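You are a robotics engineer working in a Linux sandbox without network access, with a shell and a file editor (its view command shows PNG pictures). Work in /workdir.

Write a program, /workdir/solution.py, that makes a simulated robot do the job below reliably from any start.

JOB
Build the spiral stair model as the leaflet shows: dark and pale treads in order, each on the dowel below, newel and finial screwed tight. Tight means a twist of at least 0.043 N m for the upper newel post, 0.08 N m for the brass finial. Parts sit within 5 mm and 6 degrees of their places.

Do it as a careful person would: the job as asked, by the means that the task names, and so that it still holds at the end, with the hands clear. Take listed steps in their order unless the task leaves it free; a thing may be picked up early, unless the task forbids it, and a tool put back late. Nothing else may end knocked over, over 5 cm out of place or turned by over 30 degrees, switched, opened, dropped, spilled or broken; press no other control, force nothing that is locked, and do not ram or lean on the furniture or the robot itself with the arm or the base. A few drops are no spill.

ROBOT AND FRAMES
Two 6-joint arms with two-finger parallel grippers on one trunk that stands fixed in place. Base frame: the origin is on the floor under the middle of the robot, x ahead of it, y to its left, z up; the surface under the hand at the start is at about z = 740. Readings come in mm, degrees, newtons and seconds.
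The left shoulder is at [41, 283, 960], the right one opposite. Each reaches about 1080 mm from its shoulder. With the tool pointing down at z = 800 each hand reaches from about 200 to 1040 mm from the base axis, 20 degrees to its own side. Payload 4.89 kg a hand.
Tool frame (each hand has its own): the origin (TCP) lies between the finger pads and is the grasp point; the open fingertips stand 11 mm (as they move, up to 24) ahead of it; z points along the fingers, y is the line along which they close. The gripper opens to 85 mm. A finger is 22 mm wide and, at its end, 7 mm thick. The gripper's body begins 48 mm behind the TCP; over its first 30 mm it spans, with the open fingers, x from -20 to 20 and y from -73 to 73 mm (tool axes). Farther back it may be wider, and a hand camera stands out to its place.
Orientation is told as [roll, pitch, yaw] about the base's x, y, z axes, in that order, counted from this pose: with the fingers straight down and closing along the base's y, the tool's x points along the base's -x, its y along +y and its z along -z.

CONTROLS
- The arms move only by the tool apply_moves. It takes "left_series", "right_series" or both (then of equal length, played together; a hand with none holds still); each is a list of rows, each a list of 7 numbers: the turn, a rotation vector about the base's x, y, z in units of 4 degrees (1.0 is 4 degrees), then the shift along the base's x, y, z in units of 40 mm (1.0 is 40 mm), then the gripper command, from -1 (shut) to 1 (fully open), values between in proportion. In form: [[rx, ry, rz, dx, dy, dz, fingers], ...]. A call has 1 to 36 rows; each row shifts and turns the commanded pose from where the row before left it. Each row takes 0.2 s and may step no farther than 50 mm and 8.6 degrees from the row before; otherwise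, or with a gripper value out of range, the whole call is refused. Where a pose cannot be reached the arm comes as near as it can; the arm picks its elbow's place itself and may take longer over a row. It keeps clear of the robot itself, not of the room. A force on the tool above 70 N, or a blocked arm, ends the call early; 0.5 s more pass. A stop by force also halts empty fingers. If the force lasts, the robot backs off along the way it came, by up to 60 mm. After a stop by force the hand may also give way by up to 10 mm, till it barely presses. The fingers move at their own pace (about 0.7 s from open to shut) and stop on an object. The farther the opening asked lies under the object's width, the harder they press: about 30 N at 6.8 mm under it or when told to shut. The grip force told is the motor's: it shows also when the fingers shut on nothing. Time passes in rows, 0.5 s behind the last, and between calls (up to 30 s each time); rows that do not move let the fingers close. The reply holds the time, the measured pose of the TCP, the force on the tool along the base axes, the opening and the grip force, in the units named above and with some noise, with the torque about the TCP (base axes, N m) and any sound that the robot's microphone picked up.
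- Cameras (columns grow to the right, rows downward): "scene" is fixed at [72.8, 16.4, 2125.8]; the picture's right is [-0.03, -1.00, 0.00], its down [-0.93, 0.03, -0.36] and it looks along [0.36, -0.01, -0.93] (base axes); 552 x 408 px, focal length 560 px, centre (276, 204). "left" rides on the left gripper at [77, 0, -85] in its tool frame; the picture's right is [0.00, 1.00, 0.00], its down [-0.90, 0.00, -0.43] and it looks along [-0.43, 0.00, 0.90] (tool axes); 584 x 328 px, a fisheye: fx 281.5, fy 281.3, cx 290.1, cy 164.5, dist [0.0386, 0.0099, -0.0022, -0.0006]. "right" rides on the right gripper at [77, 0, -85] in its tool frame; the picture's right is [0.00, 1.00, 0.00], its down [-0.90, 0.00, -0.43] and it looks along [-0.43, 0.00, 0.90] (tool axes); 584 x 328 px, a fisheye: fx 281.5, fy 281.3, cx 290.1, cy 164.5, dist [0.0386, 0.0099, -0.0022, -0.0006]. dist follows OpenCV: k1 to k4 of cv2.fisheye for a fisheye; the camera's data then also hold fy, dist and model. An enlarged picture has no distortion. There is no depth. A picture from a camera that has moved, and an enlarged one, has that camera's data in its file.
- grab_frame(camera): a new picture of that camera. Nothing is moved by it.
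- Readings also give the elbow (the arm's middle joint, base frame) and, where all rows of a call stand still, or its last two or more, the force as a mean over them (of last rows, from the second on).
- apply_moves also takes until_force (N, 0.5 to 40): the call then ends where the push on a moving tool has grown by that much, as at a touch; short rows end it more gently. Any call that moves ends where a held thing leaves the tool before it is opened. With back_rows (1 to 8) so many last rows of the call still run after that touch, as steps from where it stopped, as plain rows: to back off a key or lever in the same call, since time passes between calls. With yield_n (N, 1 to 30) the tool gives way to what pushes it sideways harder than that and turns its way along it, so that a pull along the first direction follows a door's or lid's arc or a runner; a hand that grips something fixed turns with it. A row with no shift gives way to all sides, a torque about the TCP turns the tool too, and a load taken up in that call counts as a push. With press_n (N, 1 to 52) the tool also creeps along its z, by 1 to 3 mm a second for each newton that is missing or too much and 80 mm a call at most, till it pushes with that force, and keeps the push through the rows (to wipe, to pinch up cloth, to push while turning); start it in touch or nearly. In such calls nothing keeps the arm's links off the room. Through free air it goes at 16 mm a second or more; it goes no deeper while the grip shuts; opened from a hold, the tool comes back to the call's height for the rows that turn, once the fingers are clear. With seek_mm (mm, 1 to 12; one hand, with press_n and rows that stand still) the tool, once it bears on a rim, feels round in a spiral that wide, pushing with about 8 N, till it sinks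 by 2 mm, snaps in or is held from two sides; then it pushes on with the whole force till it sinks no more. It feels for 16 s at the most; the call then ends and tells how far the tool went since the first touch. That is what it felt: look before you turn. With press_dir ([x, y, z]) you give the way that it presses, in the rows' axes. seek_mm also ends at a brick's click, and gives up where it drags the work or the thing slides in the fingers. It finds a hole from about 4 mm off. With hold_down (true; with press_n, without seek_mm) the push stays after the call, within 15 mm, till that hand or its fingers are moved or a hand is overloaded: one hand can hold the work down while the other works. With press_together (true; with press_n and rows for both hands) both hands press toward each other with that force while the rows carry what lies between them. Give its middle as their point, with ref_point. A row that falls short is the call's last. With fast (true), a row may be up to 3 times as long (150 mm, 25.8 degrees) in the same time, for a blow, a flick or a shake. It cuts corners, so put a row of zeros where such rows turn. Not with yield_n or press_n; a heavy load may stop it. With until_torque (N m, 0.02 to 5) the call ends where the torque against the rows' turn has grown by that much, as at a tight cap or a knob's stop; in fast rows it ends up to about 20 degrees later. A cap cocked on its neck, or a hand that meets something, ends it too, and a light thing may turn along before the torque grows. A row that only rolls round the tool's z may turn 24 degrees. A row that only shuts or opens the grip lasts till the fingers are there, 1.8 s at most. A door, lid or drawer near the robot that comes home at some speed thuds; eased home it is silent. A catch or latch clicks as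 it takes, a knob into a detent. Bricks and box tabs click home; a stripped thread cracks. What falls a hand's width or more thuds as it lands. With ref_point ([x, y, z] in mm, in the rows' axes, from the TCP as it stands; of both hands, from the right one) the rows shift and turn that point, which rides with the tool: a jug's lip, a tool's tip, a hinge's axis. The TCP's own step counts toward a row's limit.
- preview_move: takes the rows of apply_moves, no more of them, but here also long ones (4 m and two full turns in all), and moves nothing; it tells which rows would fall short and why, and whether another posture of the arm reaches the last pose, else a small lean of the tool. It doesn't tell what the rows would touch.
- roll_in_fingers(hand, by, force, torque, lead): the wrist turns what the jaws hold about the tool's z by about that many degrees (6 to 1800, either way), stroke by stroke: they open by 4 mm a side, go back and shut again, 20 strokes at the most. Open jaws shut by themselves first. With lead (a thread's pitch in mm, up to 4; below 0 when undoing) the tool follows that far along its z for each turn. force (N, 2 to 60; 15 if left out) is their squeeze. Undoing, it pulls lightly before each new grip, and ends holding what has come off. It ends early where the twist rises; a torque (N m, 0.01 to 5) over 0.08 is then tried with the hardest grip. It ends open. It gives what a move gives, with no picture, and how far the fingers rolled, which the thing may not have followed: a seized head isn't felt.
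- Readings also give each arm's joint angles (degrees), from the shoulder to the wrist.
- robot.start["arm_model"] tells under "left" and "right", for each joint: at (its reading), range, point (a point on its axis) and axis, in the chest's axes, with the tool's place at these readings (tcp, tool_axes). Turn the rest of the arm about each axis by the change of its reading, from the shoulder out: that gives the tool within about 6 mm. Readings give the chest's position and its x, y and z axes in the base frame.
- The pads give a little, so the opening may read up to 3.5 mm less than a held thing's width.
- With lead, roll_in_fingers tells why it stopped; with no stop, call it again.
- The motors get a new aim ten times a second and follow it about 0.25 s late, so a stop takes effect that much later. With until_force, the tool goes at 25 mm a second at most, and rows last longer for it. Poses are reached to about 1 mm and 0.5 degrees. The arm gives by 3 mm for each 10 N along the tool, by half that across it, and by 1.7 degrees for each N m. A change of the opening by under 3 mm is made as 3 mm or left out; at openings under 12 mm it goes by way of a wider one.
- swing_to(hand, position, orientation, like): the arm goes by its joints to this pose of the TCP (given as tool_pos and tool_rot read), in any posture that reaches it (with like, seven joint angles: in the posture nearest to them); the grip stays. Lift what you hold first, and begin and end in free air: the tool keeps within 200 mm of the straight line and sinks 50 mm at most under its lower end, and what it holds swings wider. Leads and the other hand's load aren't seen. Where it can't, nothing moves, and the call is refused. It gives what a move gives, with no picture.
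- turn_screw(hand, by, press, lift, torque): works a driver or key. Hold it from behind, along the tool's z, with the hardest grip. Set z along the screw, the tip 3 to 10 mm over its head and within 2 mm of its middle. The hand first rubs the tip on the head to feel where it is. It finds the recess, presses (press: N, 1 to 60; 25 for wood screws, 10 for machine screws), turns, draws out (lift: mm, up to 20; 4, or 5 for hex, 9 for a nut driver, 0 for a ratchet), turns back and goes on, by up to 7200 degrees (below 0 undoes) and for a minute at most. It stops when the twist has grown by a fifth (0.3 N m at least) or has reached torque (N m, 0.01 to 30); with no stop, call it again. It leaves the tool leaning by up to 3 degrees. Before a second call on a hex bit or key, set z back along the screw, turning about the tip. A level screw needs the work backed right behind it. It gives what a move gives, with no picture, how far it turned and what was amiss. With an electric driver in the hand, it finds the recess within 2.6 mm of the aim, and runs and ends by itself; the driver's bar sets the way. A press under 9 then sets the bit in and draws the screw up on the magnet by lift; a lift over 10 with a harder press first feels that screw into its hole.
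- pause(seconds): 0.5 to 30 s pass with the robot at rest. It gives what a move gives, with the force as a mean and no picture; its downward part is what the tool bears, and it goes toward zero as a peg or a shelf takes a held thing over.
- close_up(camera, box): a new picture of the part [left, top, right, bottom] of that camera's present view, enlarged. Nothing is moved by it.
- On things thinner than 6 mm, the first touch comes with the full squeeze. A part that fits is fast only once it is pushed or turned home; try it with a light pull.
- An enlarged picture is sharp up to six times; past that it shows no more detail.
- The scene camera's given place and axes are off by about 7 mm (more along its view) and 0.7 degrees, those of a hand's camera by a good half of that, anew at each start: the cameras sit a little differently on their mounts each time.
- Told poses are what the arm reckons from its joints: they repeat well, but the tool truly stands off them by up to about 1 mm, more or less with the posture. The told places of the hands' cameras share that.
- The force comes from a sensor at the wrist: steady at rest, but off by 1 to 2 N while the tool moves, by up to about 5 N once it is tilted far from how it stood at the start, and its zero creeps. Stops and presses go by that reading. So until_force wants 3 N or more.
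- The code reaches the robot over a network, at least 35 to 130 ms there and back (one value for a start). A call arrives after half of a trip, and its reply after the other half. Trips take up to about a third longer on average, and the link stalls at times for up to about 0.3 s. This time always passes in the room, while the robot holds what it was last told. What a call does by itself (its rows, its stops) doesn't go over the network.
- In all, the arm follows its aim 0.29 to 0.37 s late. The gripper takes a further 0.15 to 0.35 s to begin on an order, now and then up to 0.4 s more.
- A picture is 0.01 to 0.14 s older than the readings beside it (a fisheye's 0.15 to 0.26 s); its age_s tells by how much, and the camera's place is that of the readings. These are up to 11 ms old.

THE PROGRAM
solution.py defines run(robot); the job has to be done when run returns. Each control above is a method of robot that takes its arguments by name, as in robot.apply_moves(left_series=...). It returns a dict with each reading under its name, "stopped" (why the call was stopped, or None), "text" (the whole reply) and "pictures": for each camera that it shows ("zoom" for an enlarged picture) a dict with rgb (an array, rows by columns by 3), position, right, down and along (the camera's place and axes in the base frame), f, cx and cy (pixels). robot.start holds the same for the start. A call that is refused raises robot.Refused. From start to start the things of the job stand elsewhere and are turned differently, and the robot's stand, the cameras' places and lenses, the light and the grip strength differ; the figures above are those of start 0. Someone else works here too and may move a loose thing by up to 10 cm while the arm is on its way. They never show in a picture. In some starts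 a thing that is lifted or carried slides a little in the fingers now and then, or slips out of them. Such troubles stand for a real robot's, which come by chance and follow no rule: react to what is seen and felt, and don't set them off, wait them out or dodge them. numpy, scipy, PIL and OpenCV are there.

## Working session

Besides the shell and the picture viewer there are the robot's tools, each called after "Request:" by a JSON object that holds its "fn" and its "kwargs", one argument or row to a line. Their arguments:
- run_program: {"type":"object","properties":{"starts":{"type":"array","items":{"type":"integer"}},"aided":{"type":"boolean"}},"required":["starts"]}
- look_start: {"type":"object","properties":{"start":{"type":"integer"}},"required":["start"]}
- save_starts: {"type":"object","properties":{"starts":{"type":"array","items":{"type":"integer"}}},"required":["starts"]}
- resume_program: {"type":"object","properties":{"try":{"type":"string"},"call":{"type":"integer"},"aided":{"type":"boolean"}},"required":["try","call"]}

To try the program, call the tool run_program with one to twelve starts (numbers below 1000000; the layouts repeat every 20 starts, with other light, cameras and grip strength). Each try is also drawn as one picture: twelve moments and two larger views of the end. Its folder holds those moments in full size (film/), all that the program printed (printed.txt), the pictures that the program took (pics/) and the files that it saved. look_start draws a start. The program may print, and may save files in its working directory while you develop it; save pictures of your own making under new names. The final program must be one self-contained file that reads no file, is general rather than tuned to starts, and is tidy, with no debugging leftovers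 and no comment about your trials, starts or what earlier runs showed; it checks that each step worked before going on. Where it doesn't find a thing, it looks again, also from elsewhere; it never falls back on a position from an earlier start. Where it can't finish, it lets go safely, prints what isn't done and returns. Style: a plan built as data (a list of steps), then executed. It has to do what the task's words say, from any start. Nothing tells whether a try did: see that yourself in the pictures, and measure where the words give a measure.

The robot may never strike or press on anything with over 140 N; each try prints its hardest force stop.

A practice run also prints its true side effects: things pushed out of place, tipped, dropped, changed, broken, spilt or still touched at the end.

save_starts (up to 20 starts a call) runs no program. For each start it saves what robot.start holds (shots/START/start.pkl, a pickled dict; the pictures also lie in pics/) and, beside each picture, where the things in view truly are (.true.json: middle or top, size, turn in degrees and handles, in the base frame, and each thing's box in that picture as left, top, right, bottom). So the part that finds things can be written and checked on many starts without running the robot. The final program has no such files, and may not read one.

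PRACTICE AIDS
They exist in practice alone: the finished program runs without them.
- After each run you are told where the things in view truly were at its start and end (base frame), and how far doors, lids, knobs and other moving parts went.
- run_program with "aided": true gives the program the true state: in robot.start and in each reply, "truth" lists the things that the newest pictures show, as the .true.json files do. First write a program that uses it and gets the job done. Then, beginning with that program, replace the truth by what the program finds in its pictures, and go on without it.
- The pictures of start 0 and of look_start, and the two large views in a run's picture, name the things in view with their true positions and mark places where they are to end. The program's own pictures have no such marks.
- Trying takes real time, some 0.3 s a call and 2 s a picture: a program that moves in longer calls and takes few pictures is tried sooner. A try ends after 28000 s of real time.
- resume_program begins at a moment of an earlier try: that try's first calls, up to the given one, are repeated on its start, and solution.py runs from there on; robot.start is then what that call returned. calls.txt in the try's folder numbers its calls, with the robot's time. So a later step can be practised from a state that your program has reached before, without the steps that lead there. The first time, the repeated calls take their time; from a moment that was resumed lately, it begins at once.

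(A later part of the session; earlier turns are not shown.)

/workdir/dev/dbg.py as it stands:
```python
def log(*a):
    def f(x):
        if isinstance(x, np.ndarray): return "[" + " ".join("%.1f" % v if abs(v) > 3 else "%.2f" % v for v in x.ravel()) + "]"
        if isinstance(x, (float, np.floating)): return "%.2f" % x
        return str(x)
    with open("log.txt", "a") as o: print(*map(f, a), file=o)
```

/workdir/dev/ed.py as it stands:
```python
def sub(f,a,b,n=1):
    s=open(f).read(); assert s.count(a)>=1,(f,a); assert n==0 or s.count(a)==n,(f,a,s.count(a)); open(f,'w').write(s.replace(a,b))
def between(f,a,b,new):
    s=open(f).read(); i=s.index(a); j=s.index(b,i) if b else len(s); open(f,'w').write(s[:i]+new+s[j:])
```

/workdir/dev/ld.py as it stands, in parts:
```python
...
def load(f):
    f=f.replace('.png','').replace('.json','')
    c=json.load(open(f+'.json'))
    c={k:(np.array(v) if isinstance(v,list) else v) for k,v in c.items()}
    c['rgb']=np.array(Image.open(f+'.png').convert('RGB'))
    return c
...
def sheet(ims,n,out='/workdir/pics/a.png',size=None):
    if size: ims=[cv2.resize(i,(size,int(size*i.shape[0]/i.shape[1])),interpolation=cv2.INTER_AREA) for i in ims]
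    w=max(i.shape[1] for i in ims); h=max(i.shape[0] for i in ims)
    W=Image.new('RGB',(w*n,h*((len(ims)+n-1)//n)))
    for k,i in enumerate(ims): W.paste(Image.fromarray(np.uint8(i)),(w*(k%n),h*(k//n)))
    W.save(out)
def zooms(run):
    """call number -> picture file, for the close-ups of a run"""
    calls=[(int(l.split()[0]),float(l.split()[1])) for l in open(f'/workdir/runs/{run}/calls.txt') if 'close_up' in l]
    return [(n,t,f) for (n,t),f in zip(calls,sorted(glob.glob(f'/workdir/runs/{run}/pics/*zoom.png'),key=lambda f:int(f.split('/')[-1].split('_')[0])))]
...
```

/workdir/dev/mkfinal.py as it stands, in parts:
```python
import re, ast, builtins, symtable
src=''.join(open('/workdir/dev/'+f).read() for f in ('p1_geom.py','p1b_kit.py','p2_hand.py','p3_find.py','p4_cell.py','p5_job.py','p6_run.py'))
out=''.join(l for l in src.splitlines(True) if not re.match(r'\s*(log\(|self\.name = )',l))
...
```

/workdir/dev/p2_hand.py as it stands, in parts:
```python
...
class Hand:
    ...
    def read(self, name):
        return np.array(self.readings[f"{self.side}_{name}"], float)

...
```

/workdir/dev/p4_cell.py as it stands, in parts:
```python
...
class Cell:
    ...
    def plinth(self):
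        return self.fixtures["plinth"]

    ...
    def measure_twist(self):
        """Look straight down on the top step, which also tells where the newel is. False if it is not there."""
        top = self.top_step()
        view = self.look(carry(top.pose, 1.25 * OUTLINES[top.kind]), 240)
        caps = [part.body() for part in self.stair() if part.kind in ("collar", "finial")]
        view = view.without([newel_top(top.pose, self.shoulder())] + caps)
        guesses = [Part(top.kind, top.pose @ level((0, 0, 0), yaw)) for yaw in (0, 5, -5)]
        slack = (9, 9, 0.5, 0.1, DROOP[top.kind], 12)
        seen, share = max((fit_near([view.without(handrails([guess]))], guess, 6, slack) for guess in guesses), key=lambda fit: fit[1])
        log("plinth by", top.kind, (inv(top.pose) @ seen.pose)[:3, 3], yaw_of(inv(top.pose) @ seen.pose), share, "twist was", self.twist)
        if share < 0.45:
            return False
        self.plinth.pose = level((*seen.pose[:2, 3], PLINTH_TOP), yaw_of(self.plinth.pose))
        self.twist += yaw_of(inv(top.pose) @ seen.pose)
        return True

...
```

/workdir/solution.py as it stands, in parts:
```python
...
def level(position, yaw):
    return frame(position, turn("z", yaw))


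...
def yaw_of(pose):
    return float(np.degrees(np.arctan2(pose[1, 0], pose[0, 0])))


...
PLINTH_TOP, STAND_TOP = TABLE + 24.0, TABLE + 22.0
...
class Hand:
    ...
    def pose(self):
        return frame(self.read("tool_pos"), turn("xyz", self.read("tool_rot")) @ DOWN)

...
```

```bash
cd /workdir/runs; for d in 031*; do echo == $d; grep -v "^stopped\|^roll\|^   sink\|^inspect\|^grip\|^sight\|^on \[\|^seat\|^SOUND" $d/log.txt | grep -A7 "TROUBLE" | cut -c1-130 | grep -v '^--'; done
```

```text
== 031_start165
!! TROUBLE forced doubt 0 t 176.20
flat pale [653.7 -51.3] 0.54
standing post 820.00 -198.00 0.86
stock pa pa pa pa pa pa pa pa pa da da la po br br wo
plinth by plinth [-0.10 -0.31 -1.39] -0.06 0.74
on newel? [-0.80 -0.60 -1.39] 0.70 0.99
== state 1 t 233.70 call 105
placed [-0.19 0.54 0.66] 0.49 0.33 0.97
!! TROUBLE forced doubt 3 t 434.60
plinth under stair [1.32 1.16 -0.16] 0.02 0.78
standing post 820.00 -198.00 0.86
stock pa pa pa pa pa pa da da la po br br wo
plinth by pale [0.41 -0.02 -0.39] 0.54 0.50 twist was 0.00
on newel? [0.01 -0.12 -0.18] 1.69 1.00
== state 4 t 487.90 call 218
placed [0.38 0.25 -1.05] 0.62 0.41 0.87
!! TROUBLE forced doubt 6 t 764.50
plinth under stair [-0.70 0.29 -0.14] 0.01 0.84
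standing post 540.00 -426.00 0.50
stock pa pa pa pa pa da la br br
plinth by pale [0.11 -0.11 -0.25] 1.84 0.94 twist was 0.54
on newel? [-0.07 0.62 -0.61] 0.05 0.98
caught [-0.07 0.62 -0.61]
tight -0.61
!! TROUBLE forced doubt 7 t 936.50
plinth under stair [0.55 -0.43 -0.48] -0.01 0.80
stock pa pa pa pa da la br br wo
plinth by pale [0.10 0.51 -0.37] 0.37 0.49 twist was -0.15
on newel? [-0.50 -1.09 0.69] 2.12 0.96
== state 8 t 990.10 call 402
placed [0.36 -0.16 -0.29] -0.25 2.17 0.92
== state 9 t 1048.80 call 429
!! TROUBLE forced doubt 12 t 1280.90
plinth under stair [0.03 0.51 -0.18] 0.04 0.80
stock la br br wo
plinth by pale [1.36 -0.96 -0.38] -0.36 0.46 twist was 0.22
on newel? [-0.08 1.22 -1.38] 1.81 0.88
== state 13 t 1343.70 call 572
placed [0.93 -0.21 0.26] -0.93 2.70 0.85
!! TROUBLE forced doubt 13 t 1395.80
plinth under stair [1.29 0.77 -0.32] -0.00 0.73
flat landing [741.4 -3.7] 0.33
stock br br wo wo wo
plinth by pale [0.70 -1.39 -0.31] -0.74 0.47 twist was -0.14
on newel? [0.45 0.82 -0.60] 1.73 0.93
== state 14 t 1450.60 call 624
brass finial [557.7 -437.9 751.2] [0.86 0.50 0.02] 0.97
!! TROUBLE forced doubt 14 t 1506.00
plinth under stair [0.36 0.51 -0.07] 0.03 0.82
stock br
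plinth by landing [0.49 -1.35 0.42] -0.04 0.82 twist was -0.88
on newel? [-1.15 -0.26 -0.30] 0.97 0.99
== state 15 t 1567.30 call 679
brass finial [557.4 -438.2 751.2] [0.86 0.51 0.01] 0.99
put down [1.34 -0.45 0.53]
!! TROUBLE forced doubt 15 t 1860.20
plinth under stair [-0.43 0.48 -0.49] -0.03 0.83
stock 
plinth by landing [0.90 -1.28 0.15] 0.11 0.97 twist was -0.92
on newel? [-0.23 -0.64 -2.33] 0.30 0.61
caught [-0.49 -0.81 -2.20]
tight -2.20
placed [-0.70 -0.87 -2.04] -0.00 0.13 0.49
== 031_start167
!! TROUBLE the plinth is not where it was t 109.00
standing post 870.00 -250.00 0.85
stock pa pa pa pa pa pa pa da pa da da pa la po br br
mount left [0.98 -0.03 10.5 0.16 0.51 -0.55] 6 0.09
mount right [-0.90 -3.8 -2.92 0.21 -0.36 -0.42] 6 0.11
standing post 870.00 -250.00 0.85
stock pa pa pa pa pa pa pa da pa da da pa la po br br
plinth by plinth [-1.33 0.42 -1.45] 0.04 0.63
!! TROUBLE forced doubt 0 t 285.00
flat pale [742.6 -170.7] 0.60
standing post 870.00 -250.00 0.84
stock pa pa pa pa pa pa da da pa pa pa la po br br wo
plinth by plinth [0.99 0.56 -2.50] 0.05 0.69
on newel? [-0.55 -0.39 -0.46] 0.16 0.96
== state 1 t 376.10 call 174
placed [0.09 -0.04 -0.40] -0.36 0.15 0.98
!! TROUBLE forced doubt 3 t 535.00
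plinth under stair [-0.06 -1.12 0.07] -0.04 0.85
standing post 870.00 -250.00 0.85
stock pa pa pa pa pa da da pa la po br br wo
plinth by pale [1.15 0.90 0.13] 0.78 0.48 twist was 0.00
on newel? [-0.94 -0.37 1.11] 1.39 0.69
== state 4 t 586.80 call 286
placed [0.18 0.96 0.29] 0.71 1.86 0.82
!! TROUBLE forced doubt 6 t 865.20
plinth under stair [-0.42 -0.27 0.38] 0.14 0.84
standing post 614.00 -546.00 0.29
stock pa pa pa pa pa da la br br
plinth by pale [1.46 -0.86 -0.67] 2.30 0.95 twist was 0.78
on newel? [-0.24 0.16 -1.02] 0.34 0.91
caught [-0.24 0.16 -1.02]
tight -0.92
!! TROUBLE forced doubt 7 t 1059.80
plinth under stair [-0.39 0.13 0.09] -0.01 0.91
stock pa pa pa pa da la br br wo
plinth by pale [0.91 -0.66 -0.16] 0.88 0.48 twist was -0.38
on newel? [0.06 0.49 -0.95] 1.65 0.90
== state 8 t 1117.40 call 481
placed [0.06 0.23 -0.64] 0.25 1.60 0.81
== state 9 t 1177.80 call 510
!! TROUBLE forced doubt 12 t 1402.30
plinth under stair [-0.77 0.09 0.22] 0.09 0.87
stock la br br
plinth by pale [-0.76 -0.52 -0.47] -0.41 0.54 twist was 0.50
on newel? [0.45 0.30 -0.83] 2.12 0.94
== state 13 t 1451.80 call 645
placed [0.61 -0.14 0.77] -0.03 2.78 0.83
!! TROUBLE forced doubt 13 t 1506.00
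plinth under stair [-1.07 0.32 0.56] -0.02 0.81
stock br br wo wo
plinth by pale [-0.75 0.12 -0.76] 0.07 0.53 twist was 0.09
on newel? [0.48 0.16 -0.13] 2.14 0.91
== state 14 t 1555.40 call 695
brass collar [604.9 -557.8 751.8] [0.00 -0.00 1.00] 1.00
placed [0.33 -0.67 -0.91] -0.00 1.02 0.97
!! TROUBLE forced doubt 14 t 1601.80
plinth under stair [0.49 -0.80 0.36] 0.06 0.89
stock br
plinth by landing [-0.85 0.16 -0.29] -0.14 0.88 twist was 0.16
on newel? [-0.75 -0.02 0.38] 0.79 0.95
== state 15 t 1648.30 call 747
brass finial [913.7 -153.4 751.2] [-0.79 -0.61 0.02] 1.00
put down [-0.39 -0.25 1.59]
!! TROUBLE forced doubt 15 t 1989.50
plinth under stair [-0.47 -0.53 0.45] -0.03 0.85
stock 
plinth by landing [-0.95 0.31 -0.42] 0.39 0.96 twist was 0.02
on newel? [-0.97 -0.01 0.46] 0.38 0.59
caught [-0.21 -0.32 0.36]
tight 0.36
placed [-0.10 -0.25 -0.18] -0.00 0.12 0.60
== 031_start168
!! TROUBLE the plinth is not where it was t 114.90
flat pale [690.0 397.9] 0.25
flat pale [684.9 336.4] 0.24
standing post 770.00 -148.00 0.84
stock pa pa pa pa pa pa pa pa pa da da da la po br br
mount left [3.7 -0.61 1.11 -0.04 -0.06 0.09] 6 0.09
mount right [0.03 4.1 10.5 0.27 -0.09 0.13] 6 0.08
flat pale [690.2 397.7] 0.26
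!! TROUBLE forced doubt 0 t 301.00
flat pale [490.9 74.2] 0.73
flat pale [690.0 396.0] 0.26
flat pale [697.3 331.7] 0.26
standing post 772.00 -148.00 0.85
stock pa pa pa pa pa pa pa pa pa da da da la po br br
plinth by plinth [-1.03 0.26 -1.06] -0.02 0.72
on newel? [0.16 -0.82 -0.62] 0.47 0.98
!! TROUBLE forced doubt 3 t 563.20
plinth under stair [0.02 0.13 1.14] -0.19 0.75
standing post 772.00 -148.00 0.85
stock pa pa pa pa pa pa da da la po br br br wo
plinth by pale [0.06 -0.23 -0.18] 0.57 0.53 twist was 0.00
on newel? [0.66 0.41 0.71] 1.26 0.94
== state 4 t 617.50 call 285
placed [0.53 0.16 0.81] -0.23 3.05 0.89
!! TROUBLE forced doubt 6 t 923.70
plinth under stair [-0.01 0.15 1.34] -0.03 0.76
standing post 528.00 36.00 0.55
stock pa pa pa pa pa da la br br br
plinth by pale [-0.24 -0.36 0.40] 1.82 0.97 twist was 0.57
on newel? [-0.02 -0.09 -0.31] 0.09 0.99
caught [-0.02 -0.09 -0.31]
tight -0.31
!! TROUBLE forced doubt 7 t 1112.80
plinth under stair [-0.25 0.46 1.40] 0.02 0.75
flat pale [438.3 25.6] 0.24
flat pale [503.9 8.1] 0.10
stock pa pa pa pa da la br br br wo wo wo
plinth by pale [-0.24 0.12 -0.54] 0.67 0.55 twist was -0.33
on newel? [0.24 0.07 -0.76] 1.68 0.93
== state 8 t 1175.80 call 485
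!! TROUBLE the dark part is not where it was t 1248.50
plinth under stair [-0.41 0.44 1.74] -0.07 0.75
stock pa pa pa la br br br wo
plinth by pale [0.41 0.29 -0.32] -0.30 1.00 twist was 0.33
brass finial [649.3 -179.1 751.2] [-0.54 0.84 0.02] 0.97
brass collar [766.4 -269.3 752.1] [-0.00 0.00 1.00] 1.00
wood at [355.5 -291.6] t 1335.70
wood pale [383.4 -323.3 755.5] [0.00 -0.00 1.00] 0.99
!! TROUBLE forced doubt 12 t 1612.80
plinth under stair [-0.22 -0.22 1.62] 0.13 0.69
stock la br br br wo
plinth by pale [0.37 -0.33 -0.51] 0.80 0.41 twist was 0.04
on newel? [0.29 -0.01 -0.68] 1.98 0.95
== state 13 t 1670.70 call 723
placed [0.47 0.05 0.06] -0.43 2.02 0.90
!! TROUBLE forced doubt 13 t 1719.00
plinth under stair [-0.16 0.10 1.49] -0.16 0.67
stock br br br wo
plinth by pale [0.71 -0.13 -0.82] 0.69 0.50 twist was 0.04
on newel? [-0.06 0.39 -0.81] 2.13 0.89
== state 14 t 1775.20 call 772
brass finial [649.4 -179.3 751.2] [-0.54 0.84 0.02] 0.95
brass collar [766.6 -269.4 752.1] [-0.00 -0.00 1.00] 1.00
!! TROUBLE forced doubt 14 t 1834.30
plinth under stair [-0.72 0.69 1.77] 0.13 0.69
stock br br
plinth by landing [0.75 -0.11 -0.25] -0.37 0.76 twist was 0.72
on newel? [0.75 0.31 -2.07] 0.96 0.94
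== state 15 t 1889.10 call 829
brass finial [649.4 -179.2 751.2] [-0.54 0.84 0.02] 0.95
put down [0.97 -0.51 0.38]
!! TROUBLE forced doubt 15 t 2190.70
plinth under stair [0.01 -0.09 2.24] -0.02 0.66
stock br
plinth by landing [0.25 -0.43 -0.15] 0.28 0.86 twist was 0.35
on newel? [-0.15 0.45 -1.86] 0.09 0.48
caught [0.20 0.15 -1.79]
tight -1.79
placed [-0.31 0.10 -1.25] 0.00 0.25 0.51
```

```bash
cd /workdir/runs; grep -l "plinth is not where" */printed.txt */log.txt; head -12 031_start167/log.txt | cut -c1-140; head -14 031_start168/log.txt | cut -c1-140; cd ../dev; python3 - <<'E'
from ld import *
ims=[]
for run in ('031_start167','031_start168'):
    z=[i for i in zooms(run) if i[1]<120]; print([i[1] for i in z])
    ims+=[load(z[k][2])['rgb'] for k in (2,6,8,9,14,15,19,20)]
sheet(ims,8,size=200)
E
ls ../runs/031_start167/film
```

```text
020_start101/printed.txt
020_start102/printed.txt
020_start103/printed.txt
023_start141/printed.txt
030_start165/printed.txt
031_start167/printed.txt
031_start168/printed.txt
020_start102/log.txt
020_start103/log.txt
023_start141/log.txt
031_start167/log.txt
031_start168/log.txt
flat landing [884.1 43.0] 0.46
standing post 878.00 -248.00 0.85
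stock pa pa pa da pa pa pa da pa pa pa da po br br wo wo wo wo wo wo
mount left [0.81 0.01 9.6 0.07 0.52 -0.43] 6 0.07
mount right [-1.12 -3.3 -3.5 0.36 -0.30 -0.54] 6 0.11
standing post 870.00 -250.00 0.85
stock pa pa pa pa pa pa da da pa da pa pa la po br br
plinth by plinth [-6.2 -10.8 -0.04] 2.50 0.07
!! TROUBLE the plinth is not where it was t 109.00
standing post 870.00 -250.00 0.85
stock pa pa pa pa pa pa pa da pa da da pa la po br br
mount left [0.98 -0.03 10.5 0.16 0.51 -0.55] 6 0.09
flat pale [706.8 -291.2] 0.59
standing post 768.00 -148.00 0.80
stock pa pa pa pa pa pa pa pa da da da la po br br wo wo
mount left [3.6 -0.80 1.69 -0.04 -0.04 0.17] 6 0.12
mount right [-0.20 4.1 10.5 0.25 -0.04 0.12] 6 0.07
flat pale [690.1 397.0] 0.28
flat pale [770.2 316.5] 0.23
standing post 772.00 -148.00 0.84
stock pa pa pa pa pa pa pa pa da da pa da la po br br
plinth by plinth [7.3 -1.94 0.03] -2.15 0.09
!! TROUBLE the plinth is not where it was t 114.90
flat pale [690.0 397.9] 0.25
flat pale [684.9 336.4] 0.24
standing post 770.00 -148.00 0.84
[8.0, 10.8, 13.7, 16.3, 21.9, 24.7, 27.6, 30.2, 46.3, 49.0, 51.7, 56.3, 63.1, 67.6, 75.9, 78.5, 81.3, 86.0, 92.8, 97.4, 109.1, 119.7]
[8.6, 11.5, 14.3, 17.0, 22.7, 25.5, 28.4, 31.0, 47.0, 49.7, 52.4, 57.1, 63.9, 68.7, 76.7, 79.4, 82.0, 86.7, 94.0, 98.5, 114.9]
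00_0s.png
01_56s.png
02_125s.png
03_185s.png
04_295s.png
05_461s.png
06_702s.png
07_963s.png
08_1190s.png
09_1389s.png
10_1717s.png
11_2081s.png
```

View /workdir/runs/031_start168/film.png

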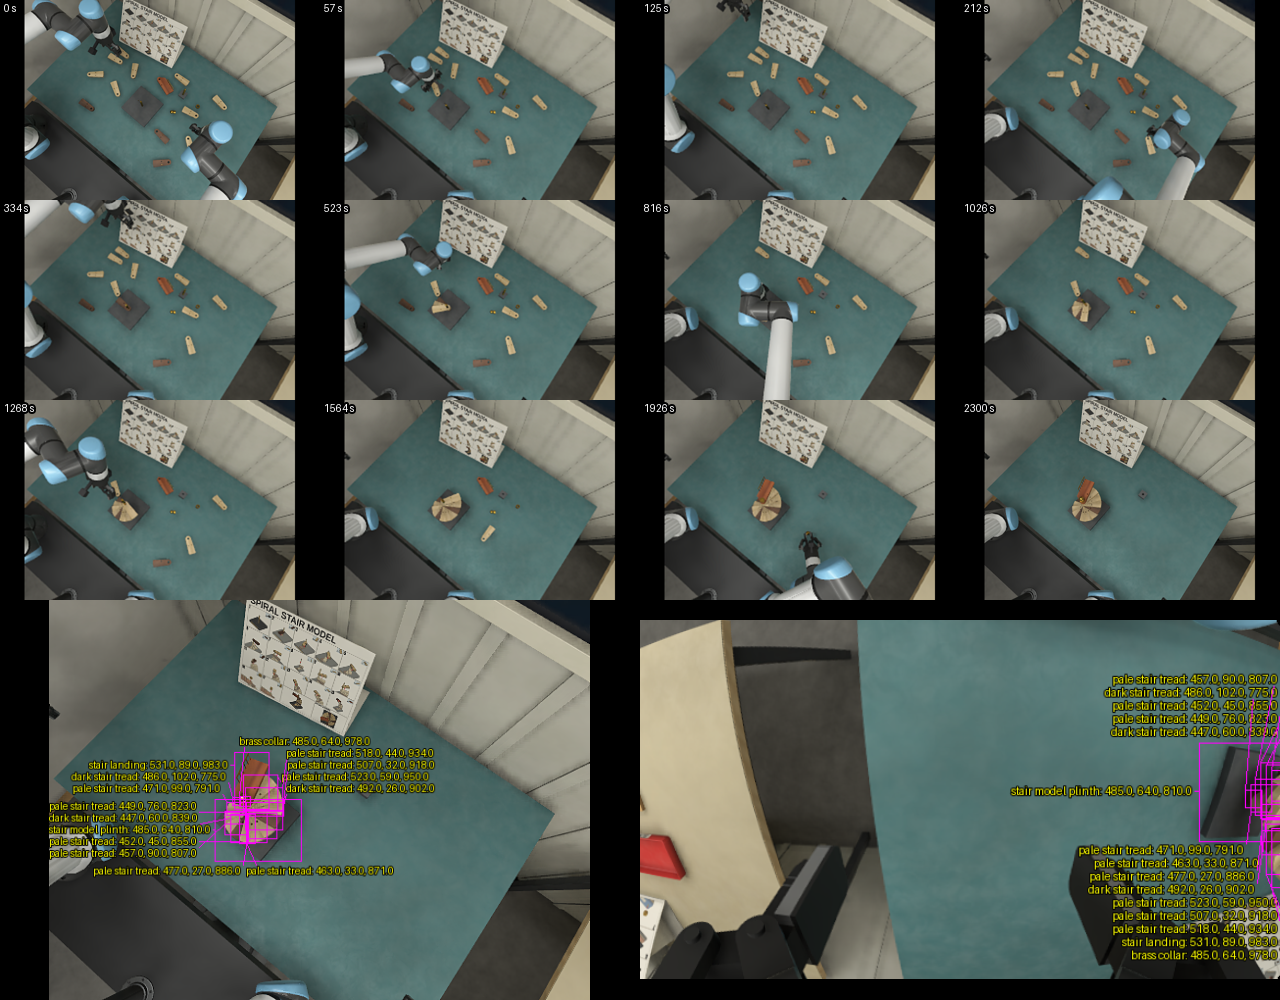

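```bash
cd /workdir/dev; cat > aud.py <<'E'
import glob,re,sys,numpy as np
D={}
def add(k,v,run): D.setdefault(k,[]).append((round(v,2),run))
for pat in sys.argv[1:]:
  for f in sorted(glob.glob(f'/workdir/runs/{pat}*/log.txt')):
    run=f.split('/')[3][-3:]; L=open(f).read().splitlines(); kind=None
    for i,l in enumerate(L):
        v=list(map(float,re.findall(r'-?\d+\.?\d*',l))); bad=any(x.startswith('!!') for x in L[i+1:i+2]); r=run+'!'*bad
        w=l.split()
        if not w: continue
        if w[0]=='inspect': kind={'pale':'tread','dark':'tread'}.get(w[1],w[1]); add('inspect '+kind,v[-1],r)
        if w[0]=='sight': add('sight '+kind,v[6],r); add('sure',v[-1],r); add('-hold '+kind,-max(np.linalg.norm(v[:3]),np.linalg.norm(v[3:6])),r); add('-newel by',-np.abs(v[7:9]).max(),r)
        if w[0]=='placed': add('placed '+kind,v[-1],r); add('-off '+kind,-np.linalg.norm(v[:3]),r)
        if l.startswith('plinth by'): add(' '.join(w[:3])+(' bare' if w[2]=='plinth' and not any(x.startswith('== state') for x in L[:i]) else ''),v[4],r)
        if w[0]=='post': add('post',v[-1],r)
        if w[0]=='brass': add('brass '+w[1],v[-1],r)
        if w[0]=='mount': add('-spread',-v[-1],r); add('nfits',v[-2],r)
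        if w[0]=='standing' and not any(x.startswith('== state') for x in L[:i]): add('standing',v[-1],r)
        if w[0]=='dowel?': add('dowel',v[-1],r)
        if w[0]=='seat': add('-seat',-v[-1],r)
        if w[0]=='caught': add('-caught '+kind,-v[-1],r)
for k,v in sorted(D.items()): print('%-22s n=%3d med %5.2f low'%(k,len(v),np.median([x for x,_ in v])),' '.join('%.2f(%s)'%x for x in sorted(v)[:7]))
E
python3 aud.py 026 031
```

```text
-caught finial         n= 17 med -6.20 low -6.70(155) -6.60(154) -6.50(157) -6.50(159) -6.50(168) -6.40(151) -6.30(152)
-caught post           n= 18 med -3.85 low -4.90(152) -4.70(151) -4.60(156) -4.50(168) -4.30(159) -4.10(154) -4.00(153)
-hold collar           n= 15 med -1.25 low -2.58(157) -2.03(153) -1.92(168) -1.89(156) -1.74(152) -1.40(150) -1.34(161)
-hold finial           n= 14 med -0.68 low -2.12(168) -1.68(165) -1.58(150) -1.38(156) -0.95(151) -0.77(167) -0.71(152)
-hold landing          n= 15 med -2.01 low -3.01(167) -2.76(161) -2.58(160) -2.54(156) -2.34(159) -2.26(150) -2.12(168)
-hold post             n= 15 med -0.80 low -1.24(157) -1.22(156) -1.12(153) -1.01(165) -0.92(167) -0.88(158) -0.82(159)
-hold tread            n=188 med -1.58 low -14.49(156!) -9.72(156!) -6.89(156) -4.62(157) -4.60(157) -4.54(154) -4.11(160)
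-newel by              n=247 med -0.44 low -3.80(154) -2.44(150) -1.96(160) -1.88(157) -1.84(156) -1.72(157) -1.72(157)
-off collar            n= 15 med -0.71 low -1.58(152) -1.30(154) -1.18(167!) -0.97(155) -0.86(157) -0.85(165!) -0.77(150)
-off finial            n= 17 med -0.44 low -2.33(165) -1.29(168) -0.96(152) -0.69(165!) -0.51(156) -0.47(157) -0.46(160)
-off landing           n= 15 med -1.17 low -4.01(151) -4.01(157) -1.84(161) -1.78(150) -1.54(159) -1.49(160) -1.43(152)
-off post              n= 18 med -0.42 low -1.20(156) -1.16(167) -1.04(152) -0.84(154) -0.68(165) -0.57(159) -0.56(167!)
-off tread             n=180 med -0.72 low -2.99(157) -2.94(160) -2.30(165!) -2.27(158) -2.24(158) -2.22(153) -2.21(158)
-seat                  n=210 med  0.30 low -1.53(160) -1.28(152) -1.16(160) -1.09(156) -1.02(153) -0.94(152) -0.94(159)
-spread                n= 34 med -0.10 low -0.15(160) -0.15(160) -0.14(151) -0.14(153) -0.14(155) -0.14(155) -0.12(150)
brass collar           n= 34 med  1.00 low 0.99(158) 1.00(150) 1.00(150) 1.00(150) 1.00(150) 1.00(151) 1.00(152)
brass finial           n= 46 med  0.99 low 0.25(158) 0.95(151) 0.95(158) 0.95(168) 0.95(168) 0.96(150) 0.96(158)
dowel                  n=  9 med  0.00 low -0.14(154!) -0.12(154!) -0.11(156!) -0.01(168!) -0.00(153!) 0.29(152!) 0.52(158)
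inspect collar         n= 15 med  1.00 low 1.00(150) 1.00(151) 1.00(152) 1.00(153) 1.00(154) 1.00(155) 1.00(156)
inspect finial         n= 37 med  0.84 low 0.50(165) 0.50(168) 0.68(167) 0.74(150) 0.76(156) 0.76(168) 0.77(155)
inspect landing        n= 15 med  0.86 low 0.83(154) 0.84(152) 0.84(155) 0.85(150) 0.85(158) 0.85(159) 0.86(153)
inspect post           n= 18 med  0.81 low 0.78(156) 0.78(167) 0.79(155) 0.80(150) 0.80(152) 0.80(153) 0.80(161)
inspect tread          n=201 med  1.00 low 0.13(152) 0.18(156) 0.23(153) 0.32(150!) 0.79(158) 0.82(154) 0.82(156)
nfits                  n= 34 med  6.00 low 6.00(150) 6.00(150) 6.00(151) 6.00(151) 6.00(152) 6.00(152) 6.00(153)
placed collar          n= 15 med  0.99 low 0.93(151) 0.97(152) 0.97(154) 0.97(155) 0.97(161) 0.97(167!) 0.99(150)
placed finial          n= 17 med  0.50 low 0.34(156) 0.36(168!) 0.40(155) 0.43(159) 0.47(154) 0.47(158) 0.48(161)
placed landing         n= 15 med  0.72 low 0.55(150) 0.58(152) 0.59(161) 0.64(159) 0.65(154) 0.68(158) 0.69(160)
placed post            n= 18 med  0.98 low 0.94(167) 0.97(152) 0.97(154) 0.97(158) 0.97(165) 0.98(150) 0.98(151)
placed tread           n=180 med  0.89 low 0.58(159) 0.67(165!) 0.67(168) 0.69(151) 0.69(161) 0.70(154) 0.71(153)
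plinth by dark         n=  3 med  0.82 low 0.57(154) 0.82(161) 0.85(152)
plinth by landing      n= 36 med  0.86 low 0.72(150) 0.73(161) 0.75(159) 0.76(159) 0.76(168) 0.77(150) 0.78(154)
plinth by pale         n= 53 med  0.90 low 0.41(168) 0.46(165) 0.47(165) 0.48(167) 0.48(167) 0.49(165) 0.50(165)
plinth by plinth       n= 29 med  0.78 low 0.42(168) 0.47(150) 0.60(167) 0.60(168) 0.63(155) 0.67(165) 0.68(158)
plinth by plinth bare  n= 23 med  0.73 low 0.07(167!) 0.09(168!) 0.63(167) 0.67(150) 0.69(150) 0.69(161) 0.69(167)
post                   n= 15 med  0.99 low 0.94(153) 0.95(157) 0.97(156) 0.98(151) 0.98(154) 0.98(165) 0.98(167)
sight collar           n= 15 med  0.97 low 0.94(158) 0.95(152) 0.95(155) 0.95(157) 0.96(167) 0.97(150) 0.97(156)
sight finial           n= 14 med  0.91 low 0.67(155) 0.83(159) 0.88(160) 0.89(157) 0.90(161) 0.90(167) 0.91(158)
sight landing          n= 15 med  0.78 low 0.74(150) 0.75(152) 0.76(157) 0.76(165) 0.77(151) 0.77(161) 0.78(159)
sight post             n= 15 med  0.99 low 0.79(152) 0.94(167) 0.96(153) 0.97(158) 0.99(151) 0.99(154) 0.99(155)
sight tread            n=188 med  0.82 low 0.60(156) 0.62(156!) 0.63(156) 0.63(156!) 0.64(156!) 0.65(158) 0.67(150)
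standing               n= 40 med  0.84 low 0.64(158) 0.67(158) 0.68(155) 0.70(155) 0.75(154) 0.80(168) 0.82(153)
sure                   n=247 med  0.81 low 0.59(155) 0.59(156) 0.61(157) 0.61(160) 0.62(158) 0.62(159) 0.62(160)
```

```bash
cd /workdir/runs; grep -v "^stopped\|^roll\|^   sink" 026_start154/log.txt | grep -B6 -A14 "plinth by dark" | cut -c1-150; grep -h "brass finial.* 0.25" -B3 -A6 026_start158/log.txt | cut -c1-150
```

```text
== state 10 t 1151.70 call 481
inspect pale [-0.27 -0.56 -0.04] 0.04 0.95
grip left (-9, 0, 32) 32.50
SOUND apply_moves 1179.50 heard: thud
!! TROUBLE the pale part slipped out t 1180.70
stock pa pa pa la br br
plinth by dark [4.1 -0.59 -1.04] 0.09 0.57 twist was 0.04
brass finial [506.6 -356.0 751.2] [-0.92 0.38 0.02] 1.00
brass collar [806.7 -348.3 752.1] [-0.00 -0.00 1.00] 1.00
inspect pale [0.08 -0.93 -0.27] 0.10 0.99
grip left (-9, 0, 32) 32.50
sight [1.26 1.09 0.10] [0.00 0.91 -0.39] 0.89 newel [-3.8 -0.56] 0.86
on [-0.19 -0.57]
seat -0.14
placed [0.19 -0.08 -0.47] 0.06 0.44 0.92
== state 11 t 1301.20 call 552
inspect pale [-0.19 -0.87 -0.26] 0.13 0.99
grip right (-9, 0, 15) 31.90
sight [3.9 0.75 0.34] [0.01 2.98 -0.09] 0.89 newel [0.16 -0.32] 0.73
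on [-0.08 -0.03]
seat 0.21
!! TROUBLE the finial part slipped out t 1283.00
stock br br
plinth by landing [0.87 -1.40 -1.07] -0.01 0.94 twist was 1.48
brass finial [620.1 -93.1 751.2] [-0.04 1.00 0.00] 0.25
brass finial [911.5 -171.0 751.2] [0.62 -0.78 0.03] 0.96
inspect finial [0.17 0.02 0.00] 0.15 0.95
grip right (13, 0, 0) 22.30
stopped right ): the force on the tool changed by as much as was asked; the commanded  [506.3 -222.9 767.2] [-0.40 -0.40 1.40]
stopped right ): the force on the tool changed by as much as was asked; the commanded  [506.3 -222.9 767.2] [-0.50 -0.70 2.30]
stopped right ): the force on the tool changed by as much as was asked; the commanded  [506.4 -222.9 767.2] [-0.70 -0.30 2.10]
```

```bash
cd /workdir/runs; for f in 020*/log.txt 023*/log.txt 026*/log.txt; do awk -v f=${f:9:3} '/^grip/{g=1;s=""} /^sight/{s="AFTER-SIGHT"} /^stopped/{p=$0; sub(/^[^[]*/,"",p); sub(/\] .*/,"]",p); s=s" "p} /TROUBLE.*slipped/{print f, $4, s}' $f; done | tr '\n' ';' | cut -c1-5000
```

```text
107 pale  [598.9 43.8 802.4];138 pale  [603.9 133.5 926.0];138 pale  [659.0 71.9 919.0];138 finial  [925.7 -180.7 812.0];140 pale  [866.2 -226.9 887.5];140 finial  [806.2 -56.3 1010.2];144 dark  [770.3 -103.2 803.9];144 pale  [661.5 -306.7 899.6];144 finial  [800.4 -365.2 809.9];145 dark  [506.3 -187.7 855.1];145 pale  [610.1 -241.0 916.8];146 dark  [758.5 -119.5 940.4];146 collar  [704.9 -41.7 877.3];150 dark  [420.2 -296.9 813.2];150 pale  [687.2 244.2 806.9];150 finial  [773.6 -44.2 809.2];154 pale  [524.5 325.5 909.2];154 pale  [652.0 -71.7 1005.1];158 finial  [888.9 -184.3 892.6];161 pale  [746.7 290.6 865.7];161 pale  [418.4 373.5 880.2];
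```

```bash
cd /workdir/dev; python3 - <<'E'
from ed import *
sub('p4_cell.py','''        self.plinth.pose = level((*seen.pose[:2, 3], PLINTH_TOP), yaw_of(self.plinth.pose))
        self.twist +=''','''        if share > 0.7:
            self.plinth.pose = level((*seen.pose[:2, 3], PLINTH_TOP), yaw_of(self.plinth.pose))
        self.twist +=''')
sub('p4_cell.py','''"""Look straight down on the top step, which also tells where the newel is. False if it is not there."""''','''"""Look straight down on the top step; a clear view also tells where the newel is. False if it is not there."""''')
E
python3 mkfinal.py | grep -v 'undefined top\|\[\]'; cp p*.py bak4/; cp ../solution.py bak4/final2.py; OMP_NUM_THREADS=1 timeout 400 python3 t_fake.py 3 4 5
```

```text
unused top {'run'}
unused in Job ['screw', 'align']
unused attrs set()
1790 lines, longest 135
4 | l30m(-20,-42) l32 l32 l32 l32 r32 r0 Sr0 r48 r32(-20,42) r0> l30m(-20,42) l32 r15 r0> r32(-20,-42) l12 r0 l-30> r0 Sl0 25
5 | r30m(-20,42) l32 l32 r32 r32 l32(-20,53) r0 Sr0 l44m(-20,53) r30m(-20,42) l30m(-20,42) r32 l32 l0.0> l32 l0 r0(-20,42) r60> r0 Sr0 23
```

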